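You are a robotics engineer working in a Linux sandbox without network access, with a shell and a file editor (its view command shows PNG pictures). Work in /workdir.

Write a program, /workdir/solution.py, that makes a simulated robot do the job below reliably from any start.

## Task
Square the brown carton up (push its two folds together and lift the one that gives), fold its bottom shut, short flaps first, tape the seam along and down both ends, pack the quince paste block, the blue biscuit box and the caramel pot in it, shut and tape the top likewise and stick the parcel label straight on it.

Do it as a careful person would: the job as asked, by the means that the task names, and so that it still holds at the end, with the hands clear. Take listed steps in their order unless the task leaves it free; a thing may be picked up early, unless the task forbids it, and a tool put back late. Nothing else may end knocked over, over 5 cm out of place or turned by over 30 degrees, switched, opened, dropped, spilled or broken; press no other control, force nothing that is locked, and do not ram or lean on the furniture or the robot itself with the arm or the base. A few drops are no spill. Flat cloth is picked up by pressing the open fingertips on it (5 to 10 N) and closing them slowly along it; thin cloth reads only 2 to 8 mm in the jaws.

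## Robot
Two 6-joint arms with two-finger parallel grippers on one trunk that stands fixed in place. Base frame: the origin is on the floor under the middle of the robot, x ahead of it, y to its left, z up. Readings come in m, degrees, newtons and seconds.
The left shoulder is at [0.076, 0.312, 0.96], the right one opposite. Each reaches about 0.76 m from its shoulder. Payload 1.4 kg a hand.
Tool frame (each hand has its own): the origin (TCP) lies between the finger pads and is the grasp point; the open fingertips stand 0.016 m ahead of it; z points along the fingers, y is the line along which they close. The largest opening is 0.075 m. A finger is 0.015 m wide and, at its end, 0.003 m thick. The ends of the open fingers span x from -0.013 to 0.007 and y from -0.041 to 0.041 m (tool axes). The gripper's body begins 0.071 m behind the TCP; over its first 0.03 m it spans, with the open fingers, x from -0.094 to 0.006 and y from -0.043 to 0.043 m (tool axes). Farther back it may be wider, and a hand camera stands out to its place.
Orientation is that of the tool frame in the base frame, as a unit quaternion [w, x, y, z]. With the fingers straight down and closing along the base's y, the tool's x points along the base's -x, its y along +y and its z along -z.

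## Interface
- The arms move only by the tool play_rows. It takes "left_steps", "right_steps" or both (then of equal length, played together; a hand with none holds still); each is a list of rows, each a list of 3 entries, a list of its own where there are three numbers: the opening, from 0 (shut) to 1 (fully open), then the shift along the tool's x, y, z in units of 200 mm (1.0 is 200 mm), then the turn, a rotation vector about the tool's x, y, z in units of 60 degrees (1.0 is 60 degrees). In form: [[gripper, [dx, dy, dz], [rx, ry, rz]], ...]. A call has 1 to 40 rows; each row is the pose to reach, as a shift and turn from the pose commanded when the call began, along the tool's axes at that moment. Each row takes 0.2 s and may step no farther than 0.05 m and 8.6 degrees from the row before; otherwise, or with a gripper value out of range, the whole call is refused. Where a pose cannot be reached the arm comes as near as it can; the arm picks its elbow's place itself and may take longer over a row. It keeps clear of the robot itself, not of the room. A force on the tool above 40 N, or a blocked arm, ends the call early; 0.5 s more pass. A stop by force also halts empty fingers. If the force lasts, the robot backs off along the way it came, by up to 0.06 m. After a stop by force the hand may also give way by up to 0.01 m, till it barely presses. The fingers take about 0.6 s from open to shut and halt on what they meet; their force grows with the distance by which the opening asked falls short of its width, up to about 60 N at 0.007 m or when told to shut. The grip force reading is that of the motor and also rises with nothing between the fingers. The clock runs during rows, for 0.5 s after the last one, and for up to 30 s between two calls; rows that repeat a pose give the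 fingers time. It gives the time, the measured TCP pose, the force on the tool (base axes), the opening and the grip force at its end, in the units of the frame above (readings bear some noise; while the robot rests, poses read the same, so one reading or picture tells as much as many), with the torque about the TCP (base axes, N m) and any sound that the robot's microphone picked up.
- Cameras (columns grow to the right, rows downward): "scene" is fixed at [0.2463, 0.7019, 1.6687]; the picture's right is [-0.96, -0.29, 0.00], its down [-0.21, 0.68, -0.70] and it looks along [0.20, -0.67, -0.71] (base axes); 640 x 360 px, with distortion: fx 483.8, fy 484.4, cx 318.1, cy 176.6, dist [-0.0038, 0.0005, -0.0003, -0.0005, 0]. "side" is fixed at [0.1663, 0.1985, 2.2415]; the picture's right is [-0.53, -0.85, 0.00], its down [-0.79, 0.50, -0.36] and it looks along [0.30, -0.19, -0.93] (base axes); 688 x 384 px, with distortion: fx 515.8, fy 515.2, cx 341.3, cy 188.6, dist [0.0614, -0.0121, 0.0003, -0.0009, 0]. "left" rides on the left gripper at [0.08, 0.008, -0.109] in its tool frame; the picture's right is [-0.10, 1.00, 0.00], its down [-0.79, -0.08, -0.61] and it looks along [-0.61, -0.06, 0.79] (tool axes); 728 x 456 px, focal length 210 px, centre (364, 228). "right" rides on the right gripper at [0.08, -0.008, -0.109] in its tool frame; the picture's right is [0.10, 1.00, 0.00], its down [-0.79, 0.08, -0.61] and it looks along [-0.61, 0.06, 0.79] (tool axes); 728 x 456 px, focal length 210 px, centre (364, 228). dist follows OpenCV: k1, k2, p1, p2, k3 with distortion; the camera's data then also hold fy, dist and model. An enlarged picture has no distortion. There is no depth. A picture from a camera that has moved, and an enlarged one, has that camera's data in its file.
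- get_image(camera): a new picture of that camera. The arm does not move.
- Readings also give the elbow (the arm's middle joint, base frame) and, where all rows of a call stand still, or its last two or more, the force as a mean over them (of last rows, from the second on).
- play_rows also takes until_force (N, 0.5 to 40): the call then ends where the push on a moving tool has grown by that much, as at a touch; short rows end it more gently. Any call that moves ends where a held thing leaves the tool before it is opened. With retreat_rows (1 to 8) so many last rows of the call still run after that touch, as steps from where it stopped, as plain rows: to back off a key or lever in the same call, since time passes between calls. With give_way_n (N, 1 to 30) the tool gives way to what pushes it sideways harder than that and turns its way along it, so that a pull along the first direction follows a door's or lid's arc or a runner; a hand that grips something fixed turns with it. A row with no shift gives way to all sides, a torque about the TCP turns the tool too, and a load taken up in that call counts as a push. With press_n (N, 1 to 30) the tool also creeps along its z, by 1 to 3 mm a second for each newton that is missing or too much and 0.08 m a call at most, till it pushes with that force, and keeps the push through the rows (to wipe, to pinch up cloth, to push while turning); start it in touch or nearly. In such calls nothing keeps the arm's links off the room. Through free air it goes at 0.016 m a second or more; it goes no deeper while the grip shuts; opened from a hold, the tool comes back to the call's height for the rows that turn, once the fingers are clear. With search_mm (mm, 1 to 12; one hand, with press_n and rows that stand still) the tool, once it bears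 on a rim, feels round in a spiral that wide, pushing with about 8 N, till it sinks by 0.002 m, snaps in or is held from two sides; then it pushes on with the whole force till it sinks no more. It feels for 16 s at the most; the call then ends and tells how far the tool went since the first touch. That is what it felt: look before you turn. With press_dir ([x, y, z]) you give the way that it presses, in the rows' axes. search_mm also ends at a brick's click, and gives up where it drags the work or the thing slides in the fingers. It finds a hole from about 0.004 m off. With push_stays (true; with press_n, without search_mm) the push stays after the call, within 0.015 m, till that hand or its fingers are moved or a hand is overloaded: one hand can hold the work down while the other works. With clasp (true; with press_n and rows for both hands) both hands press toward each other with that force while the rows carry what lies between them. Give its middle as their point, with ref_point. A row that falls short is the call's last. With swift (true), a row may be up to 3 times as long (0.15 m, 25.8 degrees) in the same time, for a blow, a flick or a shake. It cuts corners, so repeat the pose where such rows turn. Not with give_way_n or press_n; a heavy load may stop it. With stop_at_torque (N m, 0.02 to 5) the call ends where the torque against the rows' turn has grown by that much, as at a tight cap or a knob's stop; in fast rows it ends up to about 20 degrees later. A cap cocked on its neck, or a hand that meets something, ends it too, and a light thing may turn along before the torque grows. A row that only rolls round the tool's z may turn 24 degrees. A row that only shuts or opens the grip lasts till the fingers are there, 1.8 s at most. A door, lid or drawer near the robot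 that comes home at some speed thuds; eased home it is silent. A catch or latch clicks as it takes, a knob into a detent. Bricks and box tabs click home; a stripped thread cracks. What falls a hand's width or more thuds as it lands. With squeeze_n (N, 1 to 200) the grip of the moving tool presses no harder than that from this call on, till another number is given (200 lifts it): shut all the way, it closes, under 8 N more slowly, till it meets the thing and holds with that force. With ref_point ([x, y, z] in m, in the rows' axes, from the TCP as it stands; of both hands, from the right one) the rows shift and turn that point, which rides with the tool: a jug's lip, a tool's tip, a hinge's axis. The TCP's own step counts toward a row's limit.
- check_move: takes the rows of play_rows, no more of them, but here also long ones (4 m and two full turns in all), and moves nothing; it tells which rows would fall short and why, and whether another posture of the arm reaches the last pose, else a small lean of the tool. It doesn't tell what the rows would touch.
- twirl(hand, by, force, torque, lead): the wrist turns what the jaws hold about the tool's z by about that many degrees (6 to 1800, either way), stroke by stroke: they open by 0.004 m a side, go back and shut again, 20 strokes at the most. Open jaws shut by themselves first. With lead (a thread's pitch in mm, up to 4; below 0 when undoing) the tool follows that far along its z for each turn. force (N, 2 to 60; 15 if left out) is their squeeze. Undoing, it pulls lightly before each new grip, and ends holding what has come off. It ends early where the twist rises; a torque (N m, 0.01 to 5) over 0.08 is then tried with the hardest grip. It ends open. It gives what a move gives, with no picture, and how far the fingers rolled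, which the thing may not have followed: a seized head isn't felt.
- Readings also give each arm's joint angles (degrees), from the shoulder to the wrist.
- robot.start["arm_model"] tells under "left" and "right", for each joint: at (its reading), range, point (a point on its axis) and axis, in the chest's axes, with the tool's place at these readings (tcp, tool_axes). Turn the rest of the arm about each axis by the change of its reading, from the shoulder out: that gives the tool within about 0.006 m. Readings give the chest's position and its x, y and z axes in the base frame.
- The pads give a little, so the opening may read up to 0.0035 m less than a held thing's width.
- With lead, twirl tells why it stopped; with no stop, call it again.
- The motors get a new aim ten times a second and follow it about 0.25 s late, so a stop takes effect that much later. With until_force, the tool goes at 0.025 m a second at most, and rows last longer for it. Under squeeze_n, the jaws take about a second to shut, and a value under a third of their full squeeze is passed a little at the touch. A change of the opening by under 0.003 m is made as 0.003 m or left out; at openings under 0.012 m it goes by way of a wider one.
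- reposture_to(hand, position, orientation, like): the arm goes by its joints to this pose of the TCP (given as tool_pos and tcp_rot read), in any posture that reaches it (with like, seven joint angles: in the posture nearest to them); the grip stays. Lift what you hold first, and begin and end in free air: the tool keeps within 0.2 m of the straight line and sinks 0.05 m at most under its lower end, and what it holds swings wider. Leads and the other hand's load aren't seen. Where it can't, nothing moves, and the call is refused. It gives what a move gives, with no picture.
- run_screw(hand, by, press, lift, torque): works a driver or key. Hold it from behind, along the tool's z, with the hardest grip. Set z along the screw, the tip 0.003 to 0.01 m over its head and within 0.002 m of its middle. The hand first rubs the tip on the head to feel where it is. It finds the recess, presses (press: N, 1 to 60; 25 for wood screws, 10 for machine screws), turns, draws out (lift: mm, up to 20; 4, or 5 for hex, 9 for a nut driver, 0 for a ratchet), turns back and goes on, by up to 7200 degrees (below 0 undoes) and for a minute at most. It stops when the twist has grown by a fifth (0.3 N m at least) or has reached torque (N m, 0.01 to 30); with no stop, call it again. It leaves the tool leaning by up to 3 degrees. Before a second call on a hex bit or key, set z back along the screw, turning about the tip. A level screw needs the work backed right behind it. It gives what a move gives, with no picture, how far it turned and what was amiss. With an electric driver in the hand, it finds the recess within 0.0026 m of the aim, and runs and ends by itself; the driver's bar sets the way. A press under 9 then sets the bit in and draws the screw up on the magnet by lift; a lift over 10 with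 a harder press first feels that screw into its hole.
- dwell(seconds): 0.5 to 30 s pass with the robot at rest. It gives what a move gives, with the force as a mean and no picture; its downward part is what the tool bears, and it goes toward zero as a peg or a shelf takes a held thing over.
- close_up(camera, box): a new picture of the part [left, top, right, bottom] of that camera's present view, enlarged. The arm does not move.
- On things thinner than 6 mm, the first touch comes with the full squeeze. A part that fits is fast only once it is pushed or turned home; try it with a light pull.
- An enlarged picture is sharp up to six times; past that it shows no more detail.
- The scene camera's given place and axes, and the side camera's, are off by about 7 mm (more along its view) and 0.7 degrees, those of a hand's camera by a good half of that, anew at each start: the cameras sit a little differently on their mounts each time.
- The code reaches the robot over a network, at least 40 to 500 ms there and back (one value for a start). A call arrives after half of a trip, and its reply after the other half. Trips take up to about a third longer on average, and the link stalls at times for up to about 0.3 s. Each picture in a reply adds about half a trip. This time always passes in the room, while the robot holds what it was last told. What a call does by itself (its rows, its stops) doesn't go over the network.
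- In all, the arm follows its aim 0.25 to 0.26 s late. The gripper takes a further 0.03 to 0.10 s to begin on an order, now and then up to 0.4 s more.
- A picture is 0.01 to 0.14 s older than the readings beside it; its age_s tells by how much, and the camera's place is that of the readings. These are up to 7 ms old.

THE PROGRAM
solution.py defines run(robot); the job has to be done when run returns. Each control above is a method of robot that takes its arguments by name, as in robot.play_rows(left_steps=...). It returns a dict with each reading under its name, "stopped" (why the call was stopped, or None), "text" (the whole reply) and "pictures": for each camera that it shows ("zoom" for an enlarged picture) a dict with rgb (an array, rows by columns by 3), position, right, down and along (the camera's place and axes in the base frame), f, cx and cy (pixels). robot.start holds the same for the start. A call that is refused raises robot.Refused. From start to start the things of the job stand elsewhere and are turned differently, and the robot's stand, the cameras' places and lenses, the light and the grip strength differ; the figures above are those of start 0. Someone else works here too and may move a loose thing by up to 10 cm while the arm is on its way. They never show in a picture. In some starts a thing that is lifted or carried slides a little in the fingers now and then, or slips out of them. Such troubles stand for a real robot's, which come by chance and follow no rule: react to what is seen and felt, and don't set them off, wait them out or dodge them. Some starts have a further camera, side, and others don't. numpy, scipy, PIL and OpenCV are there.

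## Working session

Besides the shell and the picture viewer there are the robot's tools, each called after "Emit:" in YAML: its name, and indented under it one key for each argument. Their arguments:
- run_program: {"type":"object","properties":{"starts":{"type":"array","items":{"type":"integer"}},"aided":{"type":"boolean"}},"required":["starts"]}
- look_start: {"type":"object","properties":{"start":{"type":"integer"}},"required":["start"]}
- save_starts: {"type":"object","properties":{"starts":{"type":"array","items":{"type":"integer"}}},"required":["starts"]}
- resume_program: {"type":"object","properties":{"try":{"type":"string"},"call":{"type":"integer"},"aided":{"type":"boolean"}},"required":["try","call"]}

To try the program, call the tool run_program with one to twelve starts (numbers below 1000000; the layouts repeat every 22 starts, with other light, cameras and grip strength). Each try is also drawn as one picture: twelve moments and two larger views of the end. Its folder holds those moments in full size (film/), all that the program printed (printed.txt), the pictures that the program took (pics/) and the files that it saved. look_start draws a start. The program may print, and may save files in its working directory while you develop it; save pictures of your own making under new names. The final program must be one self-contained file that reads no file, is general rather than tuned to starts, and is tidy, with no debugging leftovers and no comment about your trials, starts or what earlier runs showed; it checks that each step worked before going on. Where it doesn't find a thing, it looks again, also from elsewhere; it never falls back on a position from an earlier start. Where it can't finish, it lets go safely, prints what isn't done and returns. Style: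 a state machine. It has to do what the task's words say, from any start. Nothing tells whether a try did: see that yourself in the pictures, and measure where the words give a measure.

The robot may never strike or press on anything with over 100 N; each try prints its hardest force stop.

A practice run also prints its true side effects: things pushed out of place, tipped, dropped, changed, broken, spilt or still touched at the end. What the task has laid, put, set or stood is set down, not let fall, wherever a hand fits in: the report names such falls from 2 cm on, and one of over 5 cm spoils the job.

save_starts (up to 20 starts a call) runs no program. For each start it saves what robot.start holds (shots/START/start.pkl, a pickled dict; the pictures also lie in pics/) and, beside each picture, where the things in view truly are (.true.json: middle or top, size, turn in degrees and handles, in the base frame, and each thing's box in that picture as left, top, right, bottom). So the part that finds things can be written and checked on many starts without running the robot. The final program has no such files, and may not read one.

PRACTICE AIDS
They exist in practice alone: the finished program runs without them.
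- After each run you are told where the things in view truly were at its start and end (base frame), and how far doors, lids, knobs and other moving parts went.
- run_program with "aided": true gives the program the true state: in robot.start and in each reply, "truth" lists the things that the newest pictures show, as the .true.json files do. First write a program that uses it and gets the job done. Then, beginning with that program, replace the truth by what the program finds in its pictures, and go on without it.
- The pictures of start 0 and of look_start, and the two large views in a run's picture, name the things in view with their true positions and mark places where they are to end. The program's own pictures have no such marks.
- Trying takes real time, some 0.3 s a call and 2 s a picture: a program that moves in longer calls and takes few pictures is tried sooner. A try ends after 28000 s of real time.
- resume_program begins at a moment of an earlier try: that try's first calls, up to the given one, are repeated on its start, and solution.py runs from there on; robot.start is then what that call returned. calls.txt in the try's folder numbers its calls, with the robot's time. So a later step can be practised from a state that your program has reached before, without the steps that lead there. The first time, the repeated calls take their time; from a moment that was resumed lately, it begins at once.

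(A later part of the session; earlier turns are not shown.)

View /tmp/m.png

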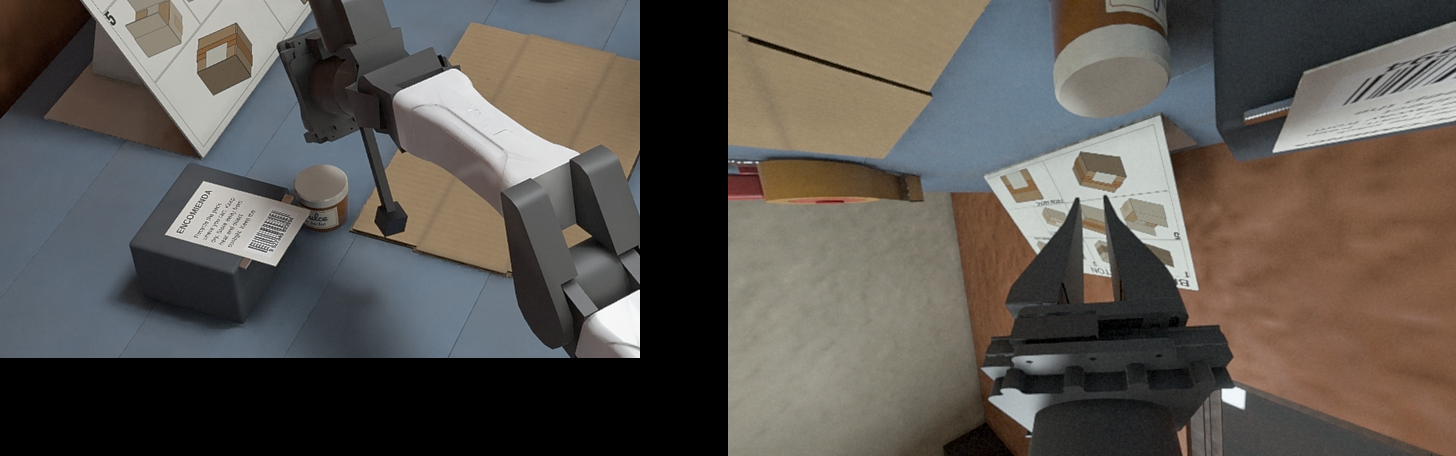

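```bash
cd /workdir/src; cat d_vision.py; sed -n '/^class Kind/,$p' c_models.py | head -90
```

```text
# ================================================================ seeing


def tones(rgb):
    """How warm, how red and how light each pixel is."""
    log = np.log(cv2.GaussianBlur(rgb.astype(np.float32), (0, 0), 0.7) + 6)
    return np.dstack([log[..., 0] - log[..., 2], log[..., 0] - log[..., 1], log.mean(2)])


def table_tone(rgb):
    """The table is the coldest large thing in most pictures."""
    tone = tones(rgb)[::3, ::3].reshape(-1, 3)
    lit = tone[tone[:, 2] >= min(3.6, np.median(tone[:, 2]))]
    return np.median(lit[lit[:, 0] < np.percentile(lit[:, 0], 4) + 0.12], axis=0)


def colours_of(rgb, table):
    """Names the colour of each pixel, judged against the table's tone."""
    warm, red, light = np.moveaxis(tones(rgb) - table, 2, 0)
    bare = np.float32((np.abs(warm) < 0.1) & (light > -1.1))[::4, ::4]
    shade = cv2.GaussianBlur(bare * np.float32(light[::4, ::4]), (0, 0), 8) / (cv2.GaussianBlur(bare, (0, 0), 8) + 0.02)
    shade = np.minimum(cv2.resize(shade, light.shape[::-1]), 0)
    colours = np.select(
        [red > 0.5 + 0.28 * warm, (warm > 1.12) & (red < 0.5 * warm), (warm > 0.56) & (red < 0.51 * warm), warm > 0.56,
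         warm < -0.2, (warm > 0.12) & (light > 0.08 + 1.2 * shade), warm < 0.12 - 0.17 * np.clip(light, -0.7, 0)],
        [RED, AMBER, CARDBOARD, OTHER, BLUE, WHITE, TOP], DARK).astype(np.uint8)
    colours[light < -1.25] = DARK
    return colours


def colour_at(view, uv):
    uv = np.asarray(uv, np.float32)
    return cv2.remap(view.colours, uv[..., 0], uv[..., 1], cv2.INTER_NEAREST, borderValue=UNSEEN)


def among(found, colours):
    table = np.zeros(UNSEEN + 1, bool)
    table[list(colours)] = True
    return table[found]


def outline(view, T, bodies, spacing=5.0):
    """Points on the bodies' common outline as (corner, corner, share between them), their pixels and outward normals."""
    corners = np.concatenate(bodies)
    local = apply(inv(T), corners)
    if local[:, 2].min() < 0.015:
        return None
    uv = local[:, :2] / local[:, 2:] * view.f + view.c
    height, width = view.colours.shape
    cover, edges, first = np.zeros((height, width), np.uint8), [], 0
    for body in bodies:
        hull = first + cv2.convexHull(uv[first:first + len(body)].astype(np.float32), returnPoints=False).ravel()
        cv2.fillConvexPoly(cover, np.int32(np.clip(uv[hull], -2e4, 2e4) * 8), 1, shift=3)
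        edges.append(np.column_stack([hull, np.roll(hull, -1)]))
        first += len(body)
    edges = np.concatenate(edges)
    run = uv[edges[:, 1]] - uv[edges[:, 0]]
    length = np.linalg.norm(run, axis=1) + 1e-9
    count = np.minimum(np.round(length / spacing), 80).astype(int)
    which = np.repeat(np.arange(len(edges)), count)
    share = (np.arange(len(which)) - np.repeat(np.cumsum(count) - count, count) + 0.5) / count[which]
    a, b = edges[which].T
    points = local[a] + share[:, None] * (local[b] - local[a])
    at, normal = points[:, :2] / points[:, 2:] * view.f + view.c, (run[:, ::-1] * (1, -1) / length[:, None])[which]
    beside = np.int32(np.round(at + 2.5 * normal))
    free = (beside > 3).all(1) & (beside < (width - 4, height - 4)).all(1)
    free[free] = cover[beside[free, 1], beside[free, 0]] == 0
    return (a[free], b[free], share[free], at[free], normal[free]) if free.any() else None


def edge_near(view, at, normal, radius, inner, outer):
    """How far along each normal the colour changes from inner to outer (nan if it doesn't), and where it speaks against an edge."""
    reach = np.arange(-radius - 3, radius + 4)
    line = (at[:, None] + reach[:, None] * normal[:, None]).astype(np.float32)
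    found = colour_at(view, line)
    inside, outside = among(found, inner), among(found, outer)
    tone = cv2.remap(view.rgb, line[..., 0], line[..., 1], cv2.INTER_LINEAR).astype(np.float32)
    change = np.linalg.norm(tone[:, 2:] - tone[:, :-2], axis=2)
    gate = (inside[:, :-6] | inside[:, 1:-5]) & (outside[:, 6:] | outside[:, 5:-1])
    best = np.argmax(gate * change[:, 2:-2] / (1 + np.abs(reach[3:-3]) / radius), axis=1)
    rows = np.arange(len(at))
    before, peak, after = (change[rows, best + k] for k in (1, 2, 3))
    shift = best - radius + np.clip((after - before) / np.maximum(2 * (2 * peak - before - after), 1e-3), -1, 1)
    middle = radius + 3
    against = (found[:, middle - 3] == TOP) & (found[:, middle + 3] == TOP) | inside[:, middle - 3] & inside[:, middle + 3]
    return np.where(gate[rows, best], shift, np.nan), against


def fit(views, model, start, spread, radii=(12, 6, 3, 3), places=None, likely=None):
    """The parameters that lay the model's outlines on the pictures' edges.

    model(x) lists things as (bodies, own colours, colours around); places(x), if given, the cameras' poses.
    Also returns, for each thing, how many outline points agree with the pictures and how many speak against them."""
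    x, spread = np.array(start, float), np.asarray(spread, float)
    places = places or (lambda x: [view.T for view in views])
    f, c = np.array([view.f for view in views]), np.array([view.c for view in views])
    for radius in radii:
        marks, first, things, cameras = [], 0, model(x), places(x)
        votes = np.zeros((len(things), 2))
        for k, (bodies, inner, outer) in enumerate(things):
            for i, view in enumerate(views):
                points = outline(view, cameras[i], bodies)
                if points:
                    a, b, share, at, normal = points
                    shift, against = edge_near(view, at, normal, radius, inner, outer)
                    agree = np.abs(shift) < 2
                    votes[k] += agree.sum(), (against & ~agree).sum()
                    marks.append(np.column_stack([a + first, b + first, np.full(len(a), i), share, at + shift[:, None] * normal, normal]))
            first += sum(map(len, bodies))
        marks = np.concatenate(marks or [np.zeros((0, 8))])
        marks = marks[~np.isnan(marks[:, 4])]
        if len(marks) < 8:
            break
        a, b, i = marks[:, :3].astype(int).T

        def misfit(x):
            corners, T = np.concatenate([body for thing in model(x) for body in thing[0]]), np.array(places(x))[i]
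            local = np.einsum("nji,nj->ni", T[:, :3, :3], corners[a] + marks[:, 3:4] * (corners[b] - corners[a]) - T[:, :3, 3])
            return ((local[:, :2] / local[:, 2:] * f[i] + c[i] - marks[:, 4:6]) * marks[:, 6:]).sum(1)

        off = misfit(x)
        slope = np.column_stack([(misfit(x + 0.01 * spread * e) - off) / 0.01 for e in np.eye(len(x))])
        step, hold = np.zeros(len(x)), 2.0 * radius
        for scale in np.geomspace(radius, radius / 5, 8):
            weight = 1 / (1 + ((off + slope @ step) / scale) ** 2)
            step = np.linalg.solve(slope.T * weight @ slope + hold * np.eye(len(x)), -slope.T @ (weight * off) - hold * (x - (start if likely is None else likely)) / spread)
        x = x + step * spread
    return x, votes


def contrast(view, bodies):
    """How plainly the picture shows an edge, whatever its colours, along each body's own outline."""
    steps = [np.zeros(10)]
    for points in filter(None, (outline(view, view.T, [body], 3.0) for body in bodies)):
        sides = np.float32([points[3] + s * points[4] for s in (-1.5, 1.5)])
        inner, outer = np.log(cv2.remap(view.rgb, sides[..., 0], sides[..., 1], cv2.INTER_LINEAR) + 12.0)
        steps.append(np.minimum(np.linalg.norm(inner - outer, axis=1), 0.6))
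    return float(np.concatenate(steps).mean() / 0.6)


def best_shift(view, bodies, T, shifts, doubt=1.0):
    """The shift in the frame T with which the bodies show most plainly, and that contrast, less a doubt that grows with the shift."""
    score, shift = max((contrast(view, [apply(T, body + shift) for body in bodies]) - doubt * norm(shift), shift) for shift in itertools.product(*shifts))
    return vec(*shift), score


# ---- top views

CELL = 0.004
GRID = np.dstack(np.meshgrid(np.arange(0.2, 1.0, CELL), np.arange(-0.9, 0.62, CELL), indexing="ij"))


def top_view(views, z):
    """For each colour, the share of the views that show it at each cell of a level; hands in the way don't count."""
    points = np.dstack([GRID, np.full(GRID.shape[:2], z)])
    counts = np.zeros((UNSEEN + 1,) + GRID.shape[:2], np.float32)
    for view in views:
        found = colour_at(view, view.project(points))
        counts += found == np.arange(UNSEEN + 1)[:, None, None]
    return counts / (counts[:UNSEEN].sum(0) - 0.7 * counts[DARK] + 0.3)


def stamp(kind, yaw, grown=0):
    half = int(np.abs(np.concatenate(kind.bodies)[:, :2]).max() * 1.3 / CELL) + 8
    mask = np.zeros((2 * half + 1, 2 * half + 1), np.uint8)
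    for body in kind.bodies:
        cv2.fillConvexPoly(mask, cv2.convexHull(np.int32(((body @ rot(Z, yaw).T)[:, 1::-1] / CELL + half) * 8)), 1, shift=3)
    return cv2.dilate(mask, np.ones((2 * grown + 1,) * 2, np.uint8)).astype(np.float32)


def candidates(views, kind, count=3):
    """The likeliest places of a thing on the table, as (x, y, yaw)."""
    high = np.concatenate(kind.bodies)[:, 2].max()
    low, top = top_view(views, TABLE + max(0.008, high - 0.036)), top_view(views, TABLE + high - 0.003)
    own = top[list(kind.colours)].sum(0)
    inside = own + low[kind.telling] + top[WHITE] * (WHITE in kind.colours)
    scores, yaws = [], np.arange(0, kind.period, 10.0) - kind.period // 20 * 10
    for yaw in yaws:
        core = stamp(kind, yaw)
        ring = stamp(kind, yaw, 5) - stamp(kind, yaw, 2)
        scores.append(cv2.filter2D(inside, -1, core / core.sum()) - 1.5 * cv2.filter2D(own, -1, ring / ring.sum()))
    turn, score, found = np.argmax(scores, axis=0), np.max(scores, axis=0), []
    for _ in range(count):
        cell = np.unravel_index(np.argmax(score), score.shape)
        found.append(vec(*GRID[cell], yaws[turn[cell]]))
        score[np.linalg.norm(GRID - GRID[cell], axis=2) < 0.04] = -9
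    return found
class Kind:
    """What a thing looks like: convex bodies over its place on the table, its colours, the one that tells it, and its white face."""

    def __init__(self, bodies, colours, telling, period, face=None, around=(TOP,)):
        self.bodies, self.colours, self.telling, self.period, self.face, self.around = bodies, colours, telling, period, face, around
        self.size = np.ptp(np.concatenate(bodies), axis=0)

    def at(self, T):
        parts = [([apply(T, body) for body in self.bodies], self.colours, self.around)]
        if self.face is not None:
            parts.append(([apply(T, self.face)], (WHITE,), (OTHER, CARDBOARD, RED, BLUE, AMBER)))
        return parts


QUINCE, BISCUITS, POT, GUN, LABEL, FLAT = "quince paste block", "biscuit box", "caramel pot", "tape gun", "label", "flat carton"
GOODS = (QUINCE, BISCUITS, POT)
ON_SIDE = {name: name + " on its side" for name in (QUINCE, BISCUITS)}
KINDS = {
    QUINCE: Kind([prism(oblong(0.099, 0.051), 0.001, 0.035)], (RED, WHITE, CARDBOARD), RED, 180, prism(oblong(0.072, 0.039), 0.0355, 0.036)),
    BISCUITS: Kind([prism(oblong(0.110, 0.050), 0, 0.042)], (BLUE, WHITE), BLUE, 180, prism(oblong(0.110, 0.050), 0.0415, 0.042)),
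    POT: Kind([prism(disc(0.0262), 0, 0.048)], (WHITE, AMBER, CARDBOARD, RED, OTHER), WHITE, 10, prism(disc(0.0266), 0.0375, 0.048)),
    GUN: Kind([prism(oblong(0.125, 0.022, -0.091, -0.017), 0.014, 0.044), prism(disc(0.055, 0.0325, 0.0075), 0.004, 0.054)], (RED, AMBER), RED, 360),
    LABEL: Kind([prism(oblong(0.114, 0.076), 0.0748, 0.075)], (WHITE,), WHITE, 180, around=(TOP, DARK)),
    ON_SIDE[QUINCE]: Kind([prism(oblong(0.099, 0.035), 0.001, 0.051)], (RED, WHITE, CARDBOARD), RED, 180),
    ON_SIDE[BISCUITS]: Kind([prism(oblong(0.110, 0.042), 0, 0.050)], (BLUE, WHITE), BLUE, 180),
}

# The carton's frame lies in the middle of the squared tube: x from bottom to top, y from the right wall
# to the left one, z from the front wall, which lies on the table at first, to the back wall.

LONG, SHORT, HIGH, CARD = 0.21, 0.14, 0.101, 0.0035
FLAP, SLOT = 0.071, 0.004
WALLS = ("front", "left", "back", "right")
FLAPS = [(wall, end) for end in ("bottom", "top") for wall in WALLS]
BOX_CORNERS = np.array(list(itertools.product((-0.5, 0.5), repeat=3)))


def wall_frame(wall, square=90.0):
    """Middle of a wall's inner face, its direction round the tube, its outward normal and its length."""
    up, foot = vec(0, -cosd(square), sind(square)), vec(0, 0, -SHORT / 2)
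    if wall in ("front", "back"):
        return (foot, Y, -Z, LONG) if wall == "front" else (foot + SHORT * up, Y, Z, LONG)
    s = 1 if wall == "left" else -1
    return foot + s * LONG / 2 * Y + SHORT / 2 * up, up, s * vec(0, sind(square), cosd(square)), SHORT


def flap_frame(wall, end, angle, square=90.0):
    """Middle of a flap's hinge, the hinge's direction, the way to its edge, its outer normal and its width."""
    middle, along, out, length = wall_frame(wall, square)
    axis = X if end == "top" else -X
    hinge = middle + out * CARD / 2 + axis * (HIGH / 2 - (0 if length == LONG else 0.004))
    c, s = cosd(angle), sind(angle)
    return hinge, along, c * axis - s * out, c * out + s * axis, length - 2 * SLOT


def panels(T, square, flaps):
    """The corners of the four walls and the eight flaps."""
    boards = []
    for wall in WALLS:
        middle, along, out, length = wall_frame(wall, square)
        boards.append(middle + out * CARD / 2 + BOX_CORNERS @ [length * along, (HIGH - (0 if length == LONG else 0.008)) * X, CARD * out])
    for wall, end in FLAPS:
        hinge, along, way, normal, width = flap_frame(wall, end, flaps.get((wall, end), 0.0), square)
        boards.append(hinge + way * FLAP / 2 + BOX_CORNERS @ [width * along, FLAP * way, CARD * normal])
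    return list(apply(T, np.array(boards)))


FLAT_TO_TUBE = pose((0, SHORT / 2, SHORT / 2 + CARD))
KINDS[FLAT] = Kind(panels(FLAT_TO_TUBE, 2.0, {}), (CARDBOARD,), CARDBOARD, 180)


def lying(x):
    """The boards of the tube that lies at (x, y, yaw) with its corner at an angle."""
    return panels(on_table(x) @ FLAT_TO_TUBE, x[3], {})


def rim_frame(x, legs):
    """The middle of the standing carton's rim, with x along the seam; with legs it stands on open flaps."""
    return placed(x[0], x[1], TABLE + HIGH + (FLAP if legs else CARD / 2), x[2])


def standing(x, legs):
    """The boards of the carton that stands at (x, y, heading), then its corner's angle and its four upper flaps'."""
    tube = pose((cosd(x[3]) * SHORT / 2, 0, -HIGH / 2), np.column_stack([Z, X, Y]))
    flaps = {(wall, "top"): angle for wall, angle in zip(WALLS, x[4:])}
    flaps.update({(wall, "bottom"): 0.0 if legs else 90.0 for wall in WALLS})
    return panels(rim_frame(x, legs) @ tube, x[3], flaps)


# The gun's own frame lies in the middle of the roller: x from the handle to the roller, y toward the blade.
```

```bash
cd /workdir/src; cat e_survey.py | head -50; cat j_tape.py
```

```text
def agreement(votes):
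    return votes[0] / (votes[0] + votes[1] + 12.0)


def refine(views, name, guess, radii=(12, 6, 3, 3)):
    """A thing's place near a guess, and how well the pictures agree with it."""
    kind = KINDS[name]
    x, votes = fit(views, lambda x: kind.at(on_table(x)), guess, (0.02, 0.02, 15 if kind.period > 10 else 1e-3), radii)
    return x, agreement(votes.sum(0))


def find(views, name, taken, known=None):
    """A thing's place as (x, y, yaw), or None, and how well the pictures agree; a known place is tried first."""
    if known is not None:
        place, share = refine(views, name, known)
        if share > 0.55:
            return place, share
    tries = [refine(views, name, guess) for guess in candidates(views, KINDS[name], 4)]
    tries = [(place, share) for place, share in tries if share > 0.6 and all(norm(place[:2] - other[:2]) > 0.035 for other in taken)]
    return max(tries, key=lambda found: found[1], default=(None, 0))


# ================================================================ calibration
# The joints stand some degrees off their readings. Things of known size, seen from several
# postures, fit all pictures only with the right offsets, which gives these and the cameras' true places.

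POSTURES = np.array([(-3, -12, 104, 57, 81, -15), (29, -7, 110, 59, 90, -56), (40, -12, 134, 26, 128, 45), (14, 38, 63, 64, 89, -20),
                     (9, 27, 62, 55, 72, 35), (-13, 40, 48, 70, 55, -35), (-30, -2, 110, 60, 52, 20), (-3, -8, 89, 51, 68, -75),
                     (7, -28, 102, 61, 80, -5), (25, 5, 80, 62, 105, 70)], float)


class Calibration:
    """Fits the joints' offsets, the arms' feet and the cameras' mounts to a set of views."""

    def __init__(self, views):
        self.views = views
        self.cameras = sorted({view.camera for view in views})
        self.sagged = [None if view.joints is None else view.joints + sag(view.camera, view.joints) for view in views]
        self.seat = {view.camera: view.seat for view in views}
        self.spread = np.concatenate([vec(0.7, 0.5, 0.6, 3, 2.5, 2.5)] * 2 + [vec(15, 8, 6, 15, 8, 6)] +
                                     [vec(2, 2, 3.5, 0.25, 0.25, 0.25) * (1 if c in HANDS else 1.7) for c in self.cameras])
        self.x = np.zeros(len(self.spread))

    def unpack(self, x):
        x = x[:len(self.spread)].reshape(-1, 6)
        mount = {c: self.seat[c] @ pose(d[:3] / 1000, spin(d[3:])) @ inv(self.seat[c]) for c, d in zip(self.cameras, x[3:])}
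        return dict(zip(HANDS, x[:2])), dict(zip(HANDS, x[2].reshape(2, 3) / 1000)), mount

    def places(self, x):


# ================================================================ taping

RIDING = ROLLER + CARD / 2
GUN_BALLS = vec((0, 0, 0, 0.03), (-0.014, 0.02, 0, 0.028), (-0.109, 0.058, 0, 0.06))


def over_seam(x, y, z, toward_heading, pitch):
    return at_point((x, y, z), aim(toward(toward_heading, pitch), -Z), STRAIGHT_EDGE)


def taping_spot(scene):
    """Where both hands can work on the carton, clear of the feeder and well on the table.

    Only at one distance and bearing from its shoulder can the right arm lead the gun from the far wall to the near one."""
    rig, blocks = scene.rig, scene.obstacles(GUN)
    distance, bearing = (0.39, -28) if scene.legs else (0.445, -26)

    def spot(azimuth):
        return vec(*(arm_base("right") + rig.shift["right"] + distance * toward(azimuth))[:2], azimuth + bearing)

    def merit(x):
        W = rim_frame(x, scene.legs)
        left = rig.comfort("left", W @ on_left_flap(90), W @ over_seam(-0.055, 0, 0, -12, 50))
        gap = min(clearance(W @ gun_at(0.14, -0.045, 80), GUN_BALLS, blocks),
                  clearance(rig.order("right", W @ flap_pinch(42), -8 * Z), SHUT_HAND, [ROBOT_BODY]) - 0.012,
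                  *(clearance(T, CARTON_BALLS, blocks) for T in slide_way(scene, x)))
        return min(10, 9 + left / 3, 200 * (scene.support(x) - 0.075), 400 * gap) - abs(x[1] + 0.18)
    x = max(map(spot, range(0, 37, 2)), key=merit)
    print('   spot', fm(x, 2), '%.1f' % merit(x))
    return x


class Gun:
    """The tape gun in the right hand; moves put its roller at (x, z) over the seam, with the handle at a rise."""

    def __init__(self, scene):
        self.scene, self.rig = scene, scene.rig
        self.mending = min(scene.box[[4, 6]]) > 70      # some tape is on already, and the roller makes no sound on that
        self.grip, self.bias, self.W = GUN_GRIP, np.zeros(3), scene.rim()

    def fetch(self):
        rig, scene, G = self.rig, self.scene, GUN_ON_TABLE @ GUN_GRIP
        take(scene, "right", GUN, lambda place: (on_table(place), G) if rig.comfort("right", on_table(place) @ G) > -40 else None, 0.022, 200)
        if scene.gun_home is None:
            scene.gun_home = scene.places[GUN]
        scene.put_back["right"] = self.put_back
        rig.load["right"] = (4.5 * Z, apply(inv(GUN_GRIP), (-0.115, 0.05, 0)))
        rig.move("right", *[rig.order("right", shifted(rig.tool("right"), up * Z)) for up in (0.03, 0.1, 0.2)], step=0.02, carrying=True)
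        self.follow()

    def follow(self, *axes):
        """Sees how the gun has slid and swung in the jaws and, along the given axes, where the shut carton stands."""
        view, T = self.rig.look("right"), self.rig.tool("right") @ inv(GUN_GRIP)
        slid, votes = fit([view], lambda x: [([apply(T, HANDLE_END + x)], (RED,), (OTHER, TOP, WHITE, CARDBOARD, BLUE))],
                          np.zeros(3), (0.015, 0.003, 0.015), (50, 30, 15, 8, 4, 3))
        rim, beyond = (view.project(apply(T, ROLL_RIM + (slid[0], 0, z))) for z in (0, -0.001))
        scale = np.linalg.norm(beyond - rim, axis=1)
        roll = -0.001 * edge_near(view, rim, (beyond - rim) / scale[:, None], 18, (AMBER,), (OTHER, TOP, WHITE, CARDBOARD))[0] / scale
        roller = 1.8 * (np.nanmedian(roll) if np.isfinite(roll).sum() > 4 else 0) - 0.95 * slid[2]
        swing = math.degrees((roller - slid[2]) / HANDLE_END[:, 0].mean())
        print(' slid', fm(1000 * slid, 1), np.isfinite(roll).sum(), '%.1f a%.0f' % (1000 * roller, swing), votes, end='')
        if agreement(votes[0]) < 0.4:
            raise Trouble("the gun has slipped")
        self.grip = inv(pose((slid[0], 0, roller), rot(Y, swing))) @ GUN_GRIP
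        if abs(swing) > 15:
            raise Trouble("the gun has swung in the jaws")
        if axes:
            self.sight(view, sum(axes))

    def sight(self, view, axes):
        boards = apply(inv(self.scene.rim()), standing(self.scene.box, self.scene.legs))
        x, votes = fit([view], lambda x: [(list(apply(self.W @ pose(x[:3], spin(x[3:])), boards)), (CARDBOARD,), (TOP, WHITE))],
                       np.zeros(6), (0.015, 0.015, 0.008, 1.5, 1.5, 4), (20, 12, 6, 3, 3))
        off = apply(pose(x[:3], spin(x[3:])), self.roller()) - self.roller()
        print(' box', fm(1000 * off), votes, end='')
        if norm(off) > 0.03:
            raise Trouble("the carton has moved")
        self.W = self.W @ pose(off * axes)

    def order(self, x, z, rise, push=(0, 0), aside=0.0):
        T, roller = self.W @ shifted(gun_at(x, z, rise), self.bias + aside * Y) @ self.grip, inv(self.grip)[:3, 3]
        return self.rig.order("right", T, self.W[:3, :3] @ vec(push[0], 0, push[1]), roller, 1.5)

    def roller(self):
        return (inv(self.W) @ self.rig.tool("right") @ inv(self.grip))[:3, 3]

    def to(self, x, z, rise, push=(0, 0), tries=1, step=0.006, **others):
        """Moves the roller and learns from where it gets to; along a push, the carton decides where that is."""
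        for _ in range(tries):
            self.rig.go({"right": self.order(x, z, rise, push), **others}, step=step, turn=3, carrying=True)
            off = vec(x, 0, z) - self.roller()
            if off[::2] @ np.sign(push) < -0.014:
                raise Trouble("the carton gives way under the roller")
            off *= (not push[0], 1, not push[1])
            print(' %.0f,%.0f' % (1000 * x, 1000 * z) + fm(1000 * self.roller()) + str(self.rig.heard.count('rip')), end='')
            self.bias = np.clip(self.bias + 0.7 * off, -0.035, 0.035)
            if np.abs(off).max() < 0.004:
                break

    def tape_wall(self, x, heights, rise, forces, **others):
        """Presses ever harder on an end wall till the tape is heard to rip off its roll, then rolls it on through the heights."""
        before, inward = self.rig.heard.count("rip"), vec(-np.sign(x), 0)
        for force in forces:
            self.to(x, heights[0], rise, force * inward, **others)
            if self.rig.heard.count("rip") > before or self.mending and force >= 4:
                break
        else:
            raise Trouble("the tape doesn't stick")
        for more in (1.5, 2.5):
            for z in heights:
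                self.to(x, z, rise, np.clip(force + more, 4, forces[-1]) * inward, tries=3)
            if self.mending or self.rig.heard.count("rip") > before + 2:
                break

    def put_back(self):
        rig, scene = self.rig, self.scene
        P = on_table(scene.gun_home) @ GUN_ON_TABLE @ self.grip
        rig.travel(carrying=True, right=rig.order("right", shifted(P, 0.16 * Z)))
        rig.move("right", rig.order("right", shifted(P, 0.02 * Z)), step=0.02, carrying=True)
        rig.load["right"] = scene.put_back["right"] = None
        rig.move("right", shifted(P, -0.002 * Z), step=0.008)
        rig.jaws(right=0.055)
        rig.move("right", shifted(P, 0.05 * Z), rig.eased("right", shifted(P, 0.16 * Z)), step=0.02)
        scene.places[GUN] = scene.gun_home
        if not scene.see(GUN, [rig.look("right")]):
            scene.seek(GUN)
        if near(scene.places[GUN], scene.gun_home, 0.025, 15):
            scene.gun_home = None


def hold_seam(scene, force):
    """Presses both long flaps shut with a left fingertip on either side of the seam."""
    rig, W = scene.rig, scene.rim()

    def holding(z, down, ahead=0.0):
        return rig.order("left", W @ over_seam(-0.055, 0, z, -12, 50), ahead * W[:3, 0] - down * Z, STRAIGHT_EDGE)
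    arrive(scene, {"left": 0.066}, left=holding(0.05, 0))
    rig.go(*[{"left": holding(z, down), "width": {"left": width}} for z, down, width in
             ((0.034, 0, 0.06), (0.03, 6, 0.052), (0.022, 12, 0.044), (0.012, 16, 0.036), (0.002, force, 0.03))], step=0.008, turn=4)
    print('   hold', fm(1000 * apply(inv(W) @ rig.tool('left'), STRAIGHT_EDGE)))
    return lambda ahead, z=0.002, down=force: holding(z, down, ahead)


def lay_tape(scene, gun, holding):
    """Rolls the tape up the far wall, along the seam and down the near wall, and cuts it."""
    rig, W, end = scene.rig, scene.rim(), LONG / 2 + CARD + ROLLER
    gun.W, rig.heard = W, []

    def anchor(z, down=0.0, x=0.0, y=0.058, back=0.0):
        return rig.order("left", W @ over_seam(x, y, z, -55, 32), -down * Z - back * W[:3, 0], STRAIGHT_EDGE)

    def roll_top(*places):
        for x in places:
            gun.to(x, RIDING, np.interp(x, (-0.09, 0.02, 0.045, 0.08), (45, 71, 82, 76)), (0, -11))
    rig.move("right", gun.order(0.15, 0.03, 64), gun.order(0.14, -0.04, 80), step=0.02)
    gun.follow(X, Y, Z)
    gun.to(0.13, -0.044, 80, tries=3)
    gun.tape_wall(end, (-0.044, -0.03, -0.014), 80, (4, 6, 8), left=holding(6))
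    gun.W = gun.W @ pose((gun.roller()[0] - end) / 2 * X)
    gun.to(end, -0.012, 80, (-1, 0), step=0.012, left=holding(0))
    gun.to(0.124, 0.022, 78, tries=2)
    gun.to(0.097, 0.022, 76, tries=3)
    roll_top(0.095, 0.08, 0.06, 0.045)
    rig.move("left", holding(0, down=2), holding(0, 0.03, 0), anchor(0.04, x=-0.08, y=0.09), step=0.015)
    rig.move("left", anchor(0.03), anchor(0.002), anchor(0.002, 16), width=0, step=0.015)
    gun.follow(Y)
    roll_top(0.02, -0.01, -0.04, -0.07, -0.089)
    gun.W = shifted(gun.W, np.clip(gun.roller()[2] - RIDING, -0.008, 0.008) * Z)
    gun.bias = vec(-0.003, gun.bias[1] / 2, -0.006)
    gun.to(-0.1, 0.02, 45, step=0.012)
    gun.follow(Y)
    gun.to(-0.129, 0.018, 45)
    gun.to(-0.126, -0.032, 44, tries=2)
    gun.tape_wall(-end, (-0.032, -0.016, -0.035, -0.05), 44, (0.8, 2.5, 4, 5.5, 7), left=anchor(0.002, 18, back=3))
    rig.heard = []
    for rise in (52, 58, 64, 70):
        gun.to(-end, -0.05, rise, (4.5, 0))
        if "snap" in rig.heard:
            break
    rig.go({"right": gun.order(-0.15, -0.04, 55), "left": anchor(0.002)}, {"right": gun.order(-0.14, 0.03, 45), "left": anchor(0.03)},
           {"left": anchor(0.06, x=-0.05, y=0.14)}, step=0.02)
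    rig.move("right", gun.order(0, 0.04, 45, aside=-0.15))


def tape_seam(scene):
    """Fetches the gun, tapes the seam while the left hand holds it shut, and puts the gun back."""
    gun = Gun(scene)
    gun.fetch()
    scene.rig.travel(carrying=True, right=gun.order(0.12, 0.03, 50, aside=-0.15))
    gun.follow()
    holding = hold_seam(scene, 14 if gun.mending else 23)
    scene.box[4:] = SHUT
    lay_tape(scene, gun, holding)
    print()
    gun.put_back()


def taped(scene, views):
    """Whether the pictures show tape all along the seam and down the near end."""
    W, near = scene.rim(), -LONG / 2 - CARD
    places = [(x, CARD / 2) for x in np.linspace(-0.092, 0.092, 10)] + [(near, z) for z in (-0.012, -0.028)]
    shares = []
    for x, z in places:
        patch = apply(W, [[(x, y, z) for y in np.linspace(-0.012, 0.012, 7)]])
        facing = [view for view in views if z > 0 or apply(inv(W), view.T[:3, 3])[0] < near - 0.06]
        shares.append(max((np.mean(colour_at(view, view.project(patch)) == AMBER) for view in facing), default=0))
    print('   taped', fm(shares, 1))
    return min(shares) > 0.5
```

```bash
cd /workdir/runs; grep -l "not to be seen" 097_*/log.txt; sed -n '/MARK label519/,$p' 097_start46/log.txt | cut -c1-260; echo; sed -n '/MARK square/,/MARK second_flap/p' 097_start32/log.txt | cut -c1-260 | head -60
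```

```text
097_start53/log.txt
097_start56/log.txt
MARK label519 t942
   confirm label (6,-0,7)
   [538 play_rows] left hand out of reach, approached as far as the arm can: row 10 (row 10: the arm would meet the other arm; short by 0.006 m and 1.0 degrees)

   at trouble L p(532,-202,866) e(-0,0,0) 0.0d F(-3,4,5) o30.4 | R p(460,-182,861) e(-0,0,2) 0.2d F(0,-1,-0) o0.4
 T: sq89.5 bb=90 bt=90 fb=90 ft=90 lb=90 lt=90 rt=90 p(508,-225,792) x(-0.00,0.00,1.00) y(-0.96,0.27,-0.00)
label: the left hand can't get there
   [542 play_rows] right hand out of reach, approached as far as the arm can: row 1 (row 1: the arm would meet the other arm; short by 0.013 m and 0.0 degrees)
letting go: the right hand can't get there
   [544 play_rows] left hand out of reach, approached as far as the arm can: row 12 (row 12: the arm is stretched; short by 0.017 m and 0.0 degrees)
letting go: the left hand can't get there
   [547 play_rows] left hand out of reach, approached as far as the arm can: row 2 (row 2: the arm would meet the other arm; short by 0.01 m and 1.0 degrees) | right hand out of reach, approached as far as the arm can: 

   at trouble L p(517,-97,956) e(0,-0,-0) 0.0d F(5,-7,2) o45.2 | R p(488,-207,879) e(0,-0,-0) 0.0d F(-2,1,-0) o15.6
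 T: sq89.5 bb=90 bt=90 fb=90 ft=90 lb=90 lt=90 rt=90 p(514,-227,792) x(-0.00,-0.00,1.00) y(-0.96,0.29,-0.00)
inspect: the left hand can't get there
   [551 play_rows] the right forearm leant on something, up to 30 N | stopped in row 1 (right hand): the force on the tool passed its limit at 83 N (the readings are from after the stop) (forearm on the other arm)
letting go: stopped in row 1 (right hand): the force on the tool passed its limit at 83 N (the readings are from after the stop) (forearm on the other arm); the commanded pose is now the measured one
   [554 play_rows] the right forearm leant on something, up to 8 N
   label (4.2,-5.4,1.3) 0.91
   box (514,-227,-17,89,90,90,90,90) e (-2,-3,0,0,-5,-10,-3,0)  a0.97
   true label (5,19,2) yaw2 tilt 0 (2,2)
MARK smooth559 t1002
   confirm (-1,0,-0) 0.76
   label (4.3,-5.3,1.3) 0.91
   box (514,-227,-17,89,90,90,90,90) e (-3,-3,0,0,-6,-10,-2,0)  a0.97
   true label (4,19,2) yaw2 tilt 0 (2,2)
The job is done.

MARK square99 t124
   confirm (-3,-2,0) 0.82
   [105 play_rows] stopped in row 7 (left hand): the force on the tool passed its limit at 40 N (the readings are from after the stop)

   at trouble L p(440,71,760) e(0,0,0) 0.0d F(-1,0,1) o0.0 | R p(463,-315,760) e(-0,0,-0) 0.0d F(-1,0,-0) o10.1
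 T: sq2.0  p(447,-50,814) x(1.00,0.05,0.00) y(-0.05,1.00,0.00)
square: stopped in row 7 (left hand): the force on the tool passed its limit at 40 N (the readings are from after the stop); the commanded pose is now the measured one
   tube (449,-125,3,2) e (-1,2,-0,-0) tilt0 a0.94
MARK square117 t147
   confirm (-3,-3,0) 0.85
   flat 355.0
   gave 5.4
   lifted 44
   85: 86
   101: 103
   tube (443,-71,3,93) e (-1,-0,0,1) tilt0 a0.89
MARK stand137 t203
   confirm (-0,-0,-0) 0.88
   box (422,5,91,90,-0,0,0,-0) e (-0,1,-0,-0,1,-1,-2,-1)  a0.94
MARK first_flaps151 t227
   confirm (-0,-0,0) 0.91
   shorts (-9,-10)
   box (412,-100,105,92,24,78,0,88) e (-1,2,-1,1,5,-18,0,-16)  a0.93
   (wide search 1)
MARK place182 t278
   confirm (-1,-1,1) 0.92
   box (426,7,90,92,24,78,0,88) e (-1,1,0,0,0,-19,-0,-17)  a0.90
MARK spread197 t317
   confirm (-0,-1,0) 0.76
   [204 play_rows] stopped in row 1 (right hand): the force on the tool passed its limit at 55 N (the readings are from after the stop)

   at trouble L p(463,14,1021) e(14,-5,59) 13.1d F(-0,1,-0) o0.0 | R p(370,10,977) e(-0,0,0) 0.0d F(0,2,0) o0.0
 T: sq87.6 bb=24 lb=78 lt=1 rb=88 p(427,10,861) x(-0.00,-0.00,-1.00) y(0.00,1.00,-0.00)
spread: stopped in row 1 (right hand): the force on the tool passed its limit at 55 N (the readings are from after the stop); the commanded pose is now the measured one
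   box (422,6,91,92,24,78,-0,88) e (-1,1,0,0,-0,-22,-0,-16)  a0.94
MARK spread216 t337
   confirm (0,-1,-0) 0.94
   box (413,6,83,86,-3,61,-2,60) e (-0,2,0,-0,2,-4,-1,12)  a0.88
MARK first_flaps230 t355
   confirm (-1,-1,-0) 0.89
   shorts (-12,-13)
   box (414,3,86,91,50,86,-1,88) e (-1,1,-0,0,-1,-1,-1,-2)  a0.87
MARK second_flap252 t399
```

```bash
cd /workdir/src; cat x8.py mk.py; sed -n '/^def clearance/,/^def /p;/^def hand_balls/,/^$/p' a_geometry.py c_models.py; grep -n "^def \|^[A-Z_]* *=" a_geometry.py | cut -c1-140
```

```text
import builtins
LOG=open('log.txt','w',buffering=1)
def print(*a,**k): builtins.print(*a,**k,file=LOG)
say=builtins.print
def report(job):
    scene,rig=job.scene,job.rig; th=rig.robot.fresh
    try:
        if scene.box is None: tube_err(scene,'  ',scene.share[0])
        else: box_err(scene,'  ',scene.share[0])
        if scene.share[1]: print('   (wide search %d)'%scene.share[1])
        if scene.box is not None:
            b,z,_=true_box(th,scene.box[2]); F=placed(b[0],b[1],z,b[2])
            if job.done and job.done[-1] in GOODS:
                print('   goods',*[n[0]+fm(1000*apply(inv(F),t['centre']))+'y%.0f t%.0f'%(wrap(t['yaw']-b[2],180),t['tilt']) for n in job.done if n in GOODS for t in [rig.robot.th.get(TRUE_NAME[n])] if t])
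            if 'top taped' in job.done and 'parcel label' in th:
                t=th['parcel label']; print('   true label',fm(1000*apply(inv(F),t['centre'])),'yaw%.0f'%wrap(t['yaw']+90-b[2],180),'tilt',t['tilt'],fm(1000*(vec(*t['foot_top_z'])-z)))
    except Exception as e: print('   report failed',repr(e))
class Stop(Exception): pass
def run(robot):
    scene,rig,extra=begin(robot)
    job=Job.__new__(Job); job.rig,job.scene,job.done,job.tries=rig,scene,[],collections.Counter(); state='survey'; trail=[]
    job.spot=None
    if extra: state,job.done,job.tries=extra[:3]; job.spot=extra[3] if len(extra)>3 else None if scene.box is None else scene.box[:3].copy()
    if 'INSPECT' in TRACE: state='inspect'
    if RESUME and abs(robot.start['t']-rig.now['t'])>15:
        rig.note(robot.start); rig.astray=set(HANDS)
        for h in HANDS: rig.sent[h],rig.cmd[h],rig.width[h]=rig.read_pose(h),rig.true_pose(h,rig.joints(h)),rig.opening(h)
        rig.look('scene'); rig.look('left')
        for n in GOODS:
            if n in scene.places and TRUE_NAME[n] in rig.robot.th: scene.places[n]=true_place(rig.robot.th,n)
    tracing=[False]; _play=Rig.play
    def play(self,*a,**k):
        try: _play(self,*a,**k)
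        finally:
            if tracing[0] in ('square','drag','stand') and scene.box is None:
                T,sq,fl=true_carton(rig); F=T@inv(FLAT_TO_TUBE); lf=apply(F,(0,.175,0)); rf=apply(F,vec(0,-.035,CARD)+SHORT*vec(0,-cosd(sq),sind(sq)))
                print('  @%d'%rig.robot.n,'lf',fm(1000*(lf-TABLE*Z)),'yaw%.0f sq%.0f tilt%.0f rz%.0f'%(heading(F[:3,0]),sq,math.degrees(math.acos(min(1,F[2,2]))),1000*(rf[2]-TABLE)),'l',fm(1000*(apply(rig.tool('left'),TIP)-lf)),'r',fm(1000*(apply(rig.tool('right'),TIP)-rf)),'o%.0f'%(1000*rig.opening('right')),*[fm(rig.now[h+'_wrist_force']) for h in HANDS],'lean',*['%.0f'%math.degrees(math.asin(rig.tool(h)[1,2])) for h in HANDS])
            elif tracing[0] and scene.box is None:
                n=rig.robot.n; print('  @%d'%n,*[k[0]+fm(true_place(rig.robot.th,k)*(1000,1000,1)) for k in GOODS],fm(1000*apply(rig.tool('left'),STRAIGHT_EDGE)),fm(rig.now['left_wrist_force']))
            if tracing[0] and scene.box is not None:
                n=rig.robot.n; rig.robot.fresh={}; save_views([rig.zoom(scene.overview,scene.rim()[:3,3],0.17)],'z%03d'%n,dict(rig.robot.fresh))
                try:
                    t,z,tilt=true_box(rig.robot.fresh,scene.box[2]); F=inv(placed(t[0],t[1],z,t[2]))
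                    print('  @%d'%n,fm(t*(1000,1000,1,1,1,1,1,1)),'tilt%.0f'%tilt,*[h[0]+fm(1000*apply(F@rig.tool(h),STRAIGHT_EDGE))+'o%.0f'%(1000*rig.opening(h)) for h in HANDS],fm(rig.now['left_wrist_force']))
                except Exception as e: print('  @%d'%n,repr(e))
    Rig.play=play; _go=Rig.go
    def go(self,*st,**k):
        if tracing[0] and 'split' in TRACE:
            for s in st: _go(self,s,**k)
        else: _go(self,*st,**k)
    Rig.go=go
    def wrap_state(name):
        f=getattr(job,name)
        def g():
            if name!='inspect':
                tries=job.tries.copy(); tries[name,len(job.done)]-=1
                if scene.overview is not None: mark(scene,'%s%d'%(name,rig.robot.n),(name,job.done,tries,job.spot))
                if name in STOP_AT and trail: raise Stop()
                trail.append(name)
            tracing[0]=name in TRACE and name
            try: r=f()
            except (Trouble,robot.Refused) as e:
                trail.append('!%d[%s]'%(rig.robot.n,str(e)[:60])); status(rig,'\n   at trouble'); save_views([rig.look('scene')],'t%03d'%rig.robot.n,dict(rig.robot.th)); show_truth(rig); raise
            if name=='inspect': report(job)
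            if name in ('survey','clear','recover'): things(scene,'  ')
            return r
        setattr(job,name,g)
    for n,f in list(Job.__dict__.items()):
        if callable(f) and n not in ('__init__','work','let_go','unpacked','tried','reach','at_spot'): wrap_state(n)
    try: job.work(state)
    except Stop: pass
    except Exception: traceback.print_exc(file=LOG); trail.append('CRASH')
    say(' '.join(trail)); say(job.done)

import zlib, sys, pickle, base64, glob, os, io
exp=sys.argv[1]; res=''
if len(sys.argv)>2:
    a=sys.argv[2].split(':'); run=glob.glob(f'/workdir/runs/{int(a[0]):03d}_'+('start'+a[1] if len(a)>1 else '*'))[0]
    m=pickle.load(open(run+'/marks.pkl','rb'))[sys.argv[3]]
    res=base64.b64encode(m).decode()
    class U(pickle.Unpickler):
        def find_class(s,mod,name):
            try: return super().find_class(mod,name)
            except Exception: return type(name,(),{})
    print('try',os.path.basename(run),'call',U(io.BytesIO(zlib.decompress(m))).load()['n'])
os.chdir('/workdir/src')
s=''.join(open(p).read() for p in sorted(glob.glob('?_*.py')))
if exp!='final': s+=open('devtools.py').read()+f'\nRESUME={res!r}\n'+open(exp).read()+'STOP_AT=%r;TRACE=%r\n'%(os.environ.get('STOP','').split(','),os.environ.get('TRACE','').split(','))
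compile(s,'solution.py','exec')
open('/workdir/solution.py','w').write(s)
def hand_balls(width):
    """The gripper and its camera as balls (x, y, z, radius) in the tool frame."""
    balls = []
    for z in (0.013, 0.005, -0.006, -0.02, -0.038, -0.06):
        depth = (TIP[2] - z) / 0.087
        r = 0.002 + 0.009 * depth
        for x in np.linspace(0.006 - r, r - 0.011 - 0.081 * depth, 2 + int(4 * depth)):
            balls += [(x, s * (width / 2 + r), z, r) for s in (-1, 1)]
    balls += [(x, y, -0.087, 0.017) for x in np.linspace(-0.08, -0.008, 4) for y in (-0.03, 0, 0.03)]
    balls += [(x, 0, -0.12, 0.007) for x in np.linspace(0, 0.06, 5)]
    return np.array(balls + [(-0.044, 0, -0.125, 0.034), (-0.044, 0, -0.166, 0.04), (0.08, 0, -0.112, 0.016)])

def clearance(T, balls, blocks):
    """The least gap between the balls of a thing at T and the blocks."""
    gaps = [1.0]
    for into, half in blocks:
        d = np.abs(apply(into @ T, balls[:, :3])) - half
        gaps.append((np.linalg.norm(np.maximum(d, 0), axis=1) + np.minimum(d.max(1), 0) - balls[:, 3]).min())
    return min(gaps)
15:HANDS = ("left", "right")
22:def sind(a):
26:def cosd(a):
30:def vec(*a):
34:def norm(v):
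38:def unit(v):
42:def cross(a, b):
46:def spin(v):
51:def rot(axis, degrees):
55:def rotvec(R):
59:def angle_between(A, B):
63:def pose(p=(0, 0, 0), R=None):
71:def placed(x, y, z, yaw):
75:def inv(T):
79:def apply(T, p):
83:def shifted(T, d):
87:def turned(T, axis, degrees, about):
92:def blend(A, B, s):
96:def aim(z, x):
103:def wrap(a, period=360.0):
107:def heading(v):
111:def toward(degrees, pitch=0.0):
118:LIMITS = np.array([[-148, 173], [-88, 118], [25, 175], [-88, 88], [2, 178], [-118, 118]], float)
120:WRIST_IN_TOOL = vec(-0.044, 0, -0.1663)
121:TOOL_AT_ZERO = np.column_stack([-Z, Y, X])
122:TIP = vec(0, 0, 0.016)
123:STRAIGHT_EDGE = vec(0.006, 0, 0.016)                       # the fingertips' corner on the camera's side
124:MOTOR_GIVE = np.degrees(1 / vec(80, 80, 80, 10, 10, 10))   # degrees for a newton metre, seen in the readings
125:GEAR_GIVE = vec(0.05, 0.05, 0.05, 0.5, 0.5, 0.5)           # the same behind the readings
126:MOST_BEND = 38                                             # a hand that is held farther off its command counts as blocked
131:def side_of(hand):
135:def arm_base(hand):
139:def chain(hand, q):
155:def forward(hand, q):
159:def levers(hand, q, point):
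165:def inverse(hand, T, shift=np.zeros(3)):
189:def sag(hand, q):
194:def at_point(p, R, point=TIP):
```

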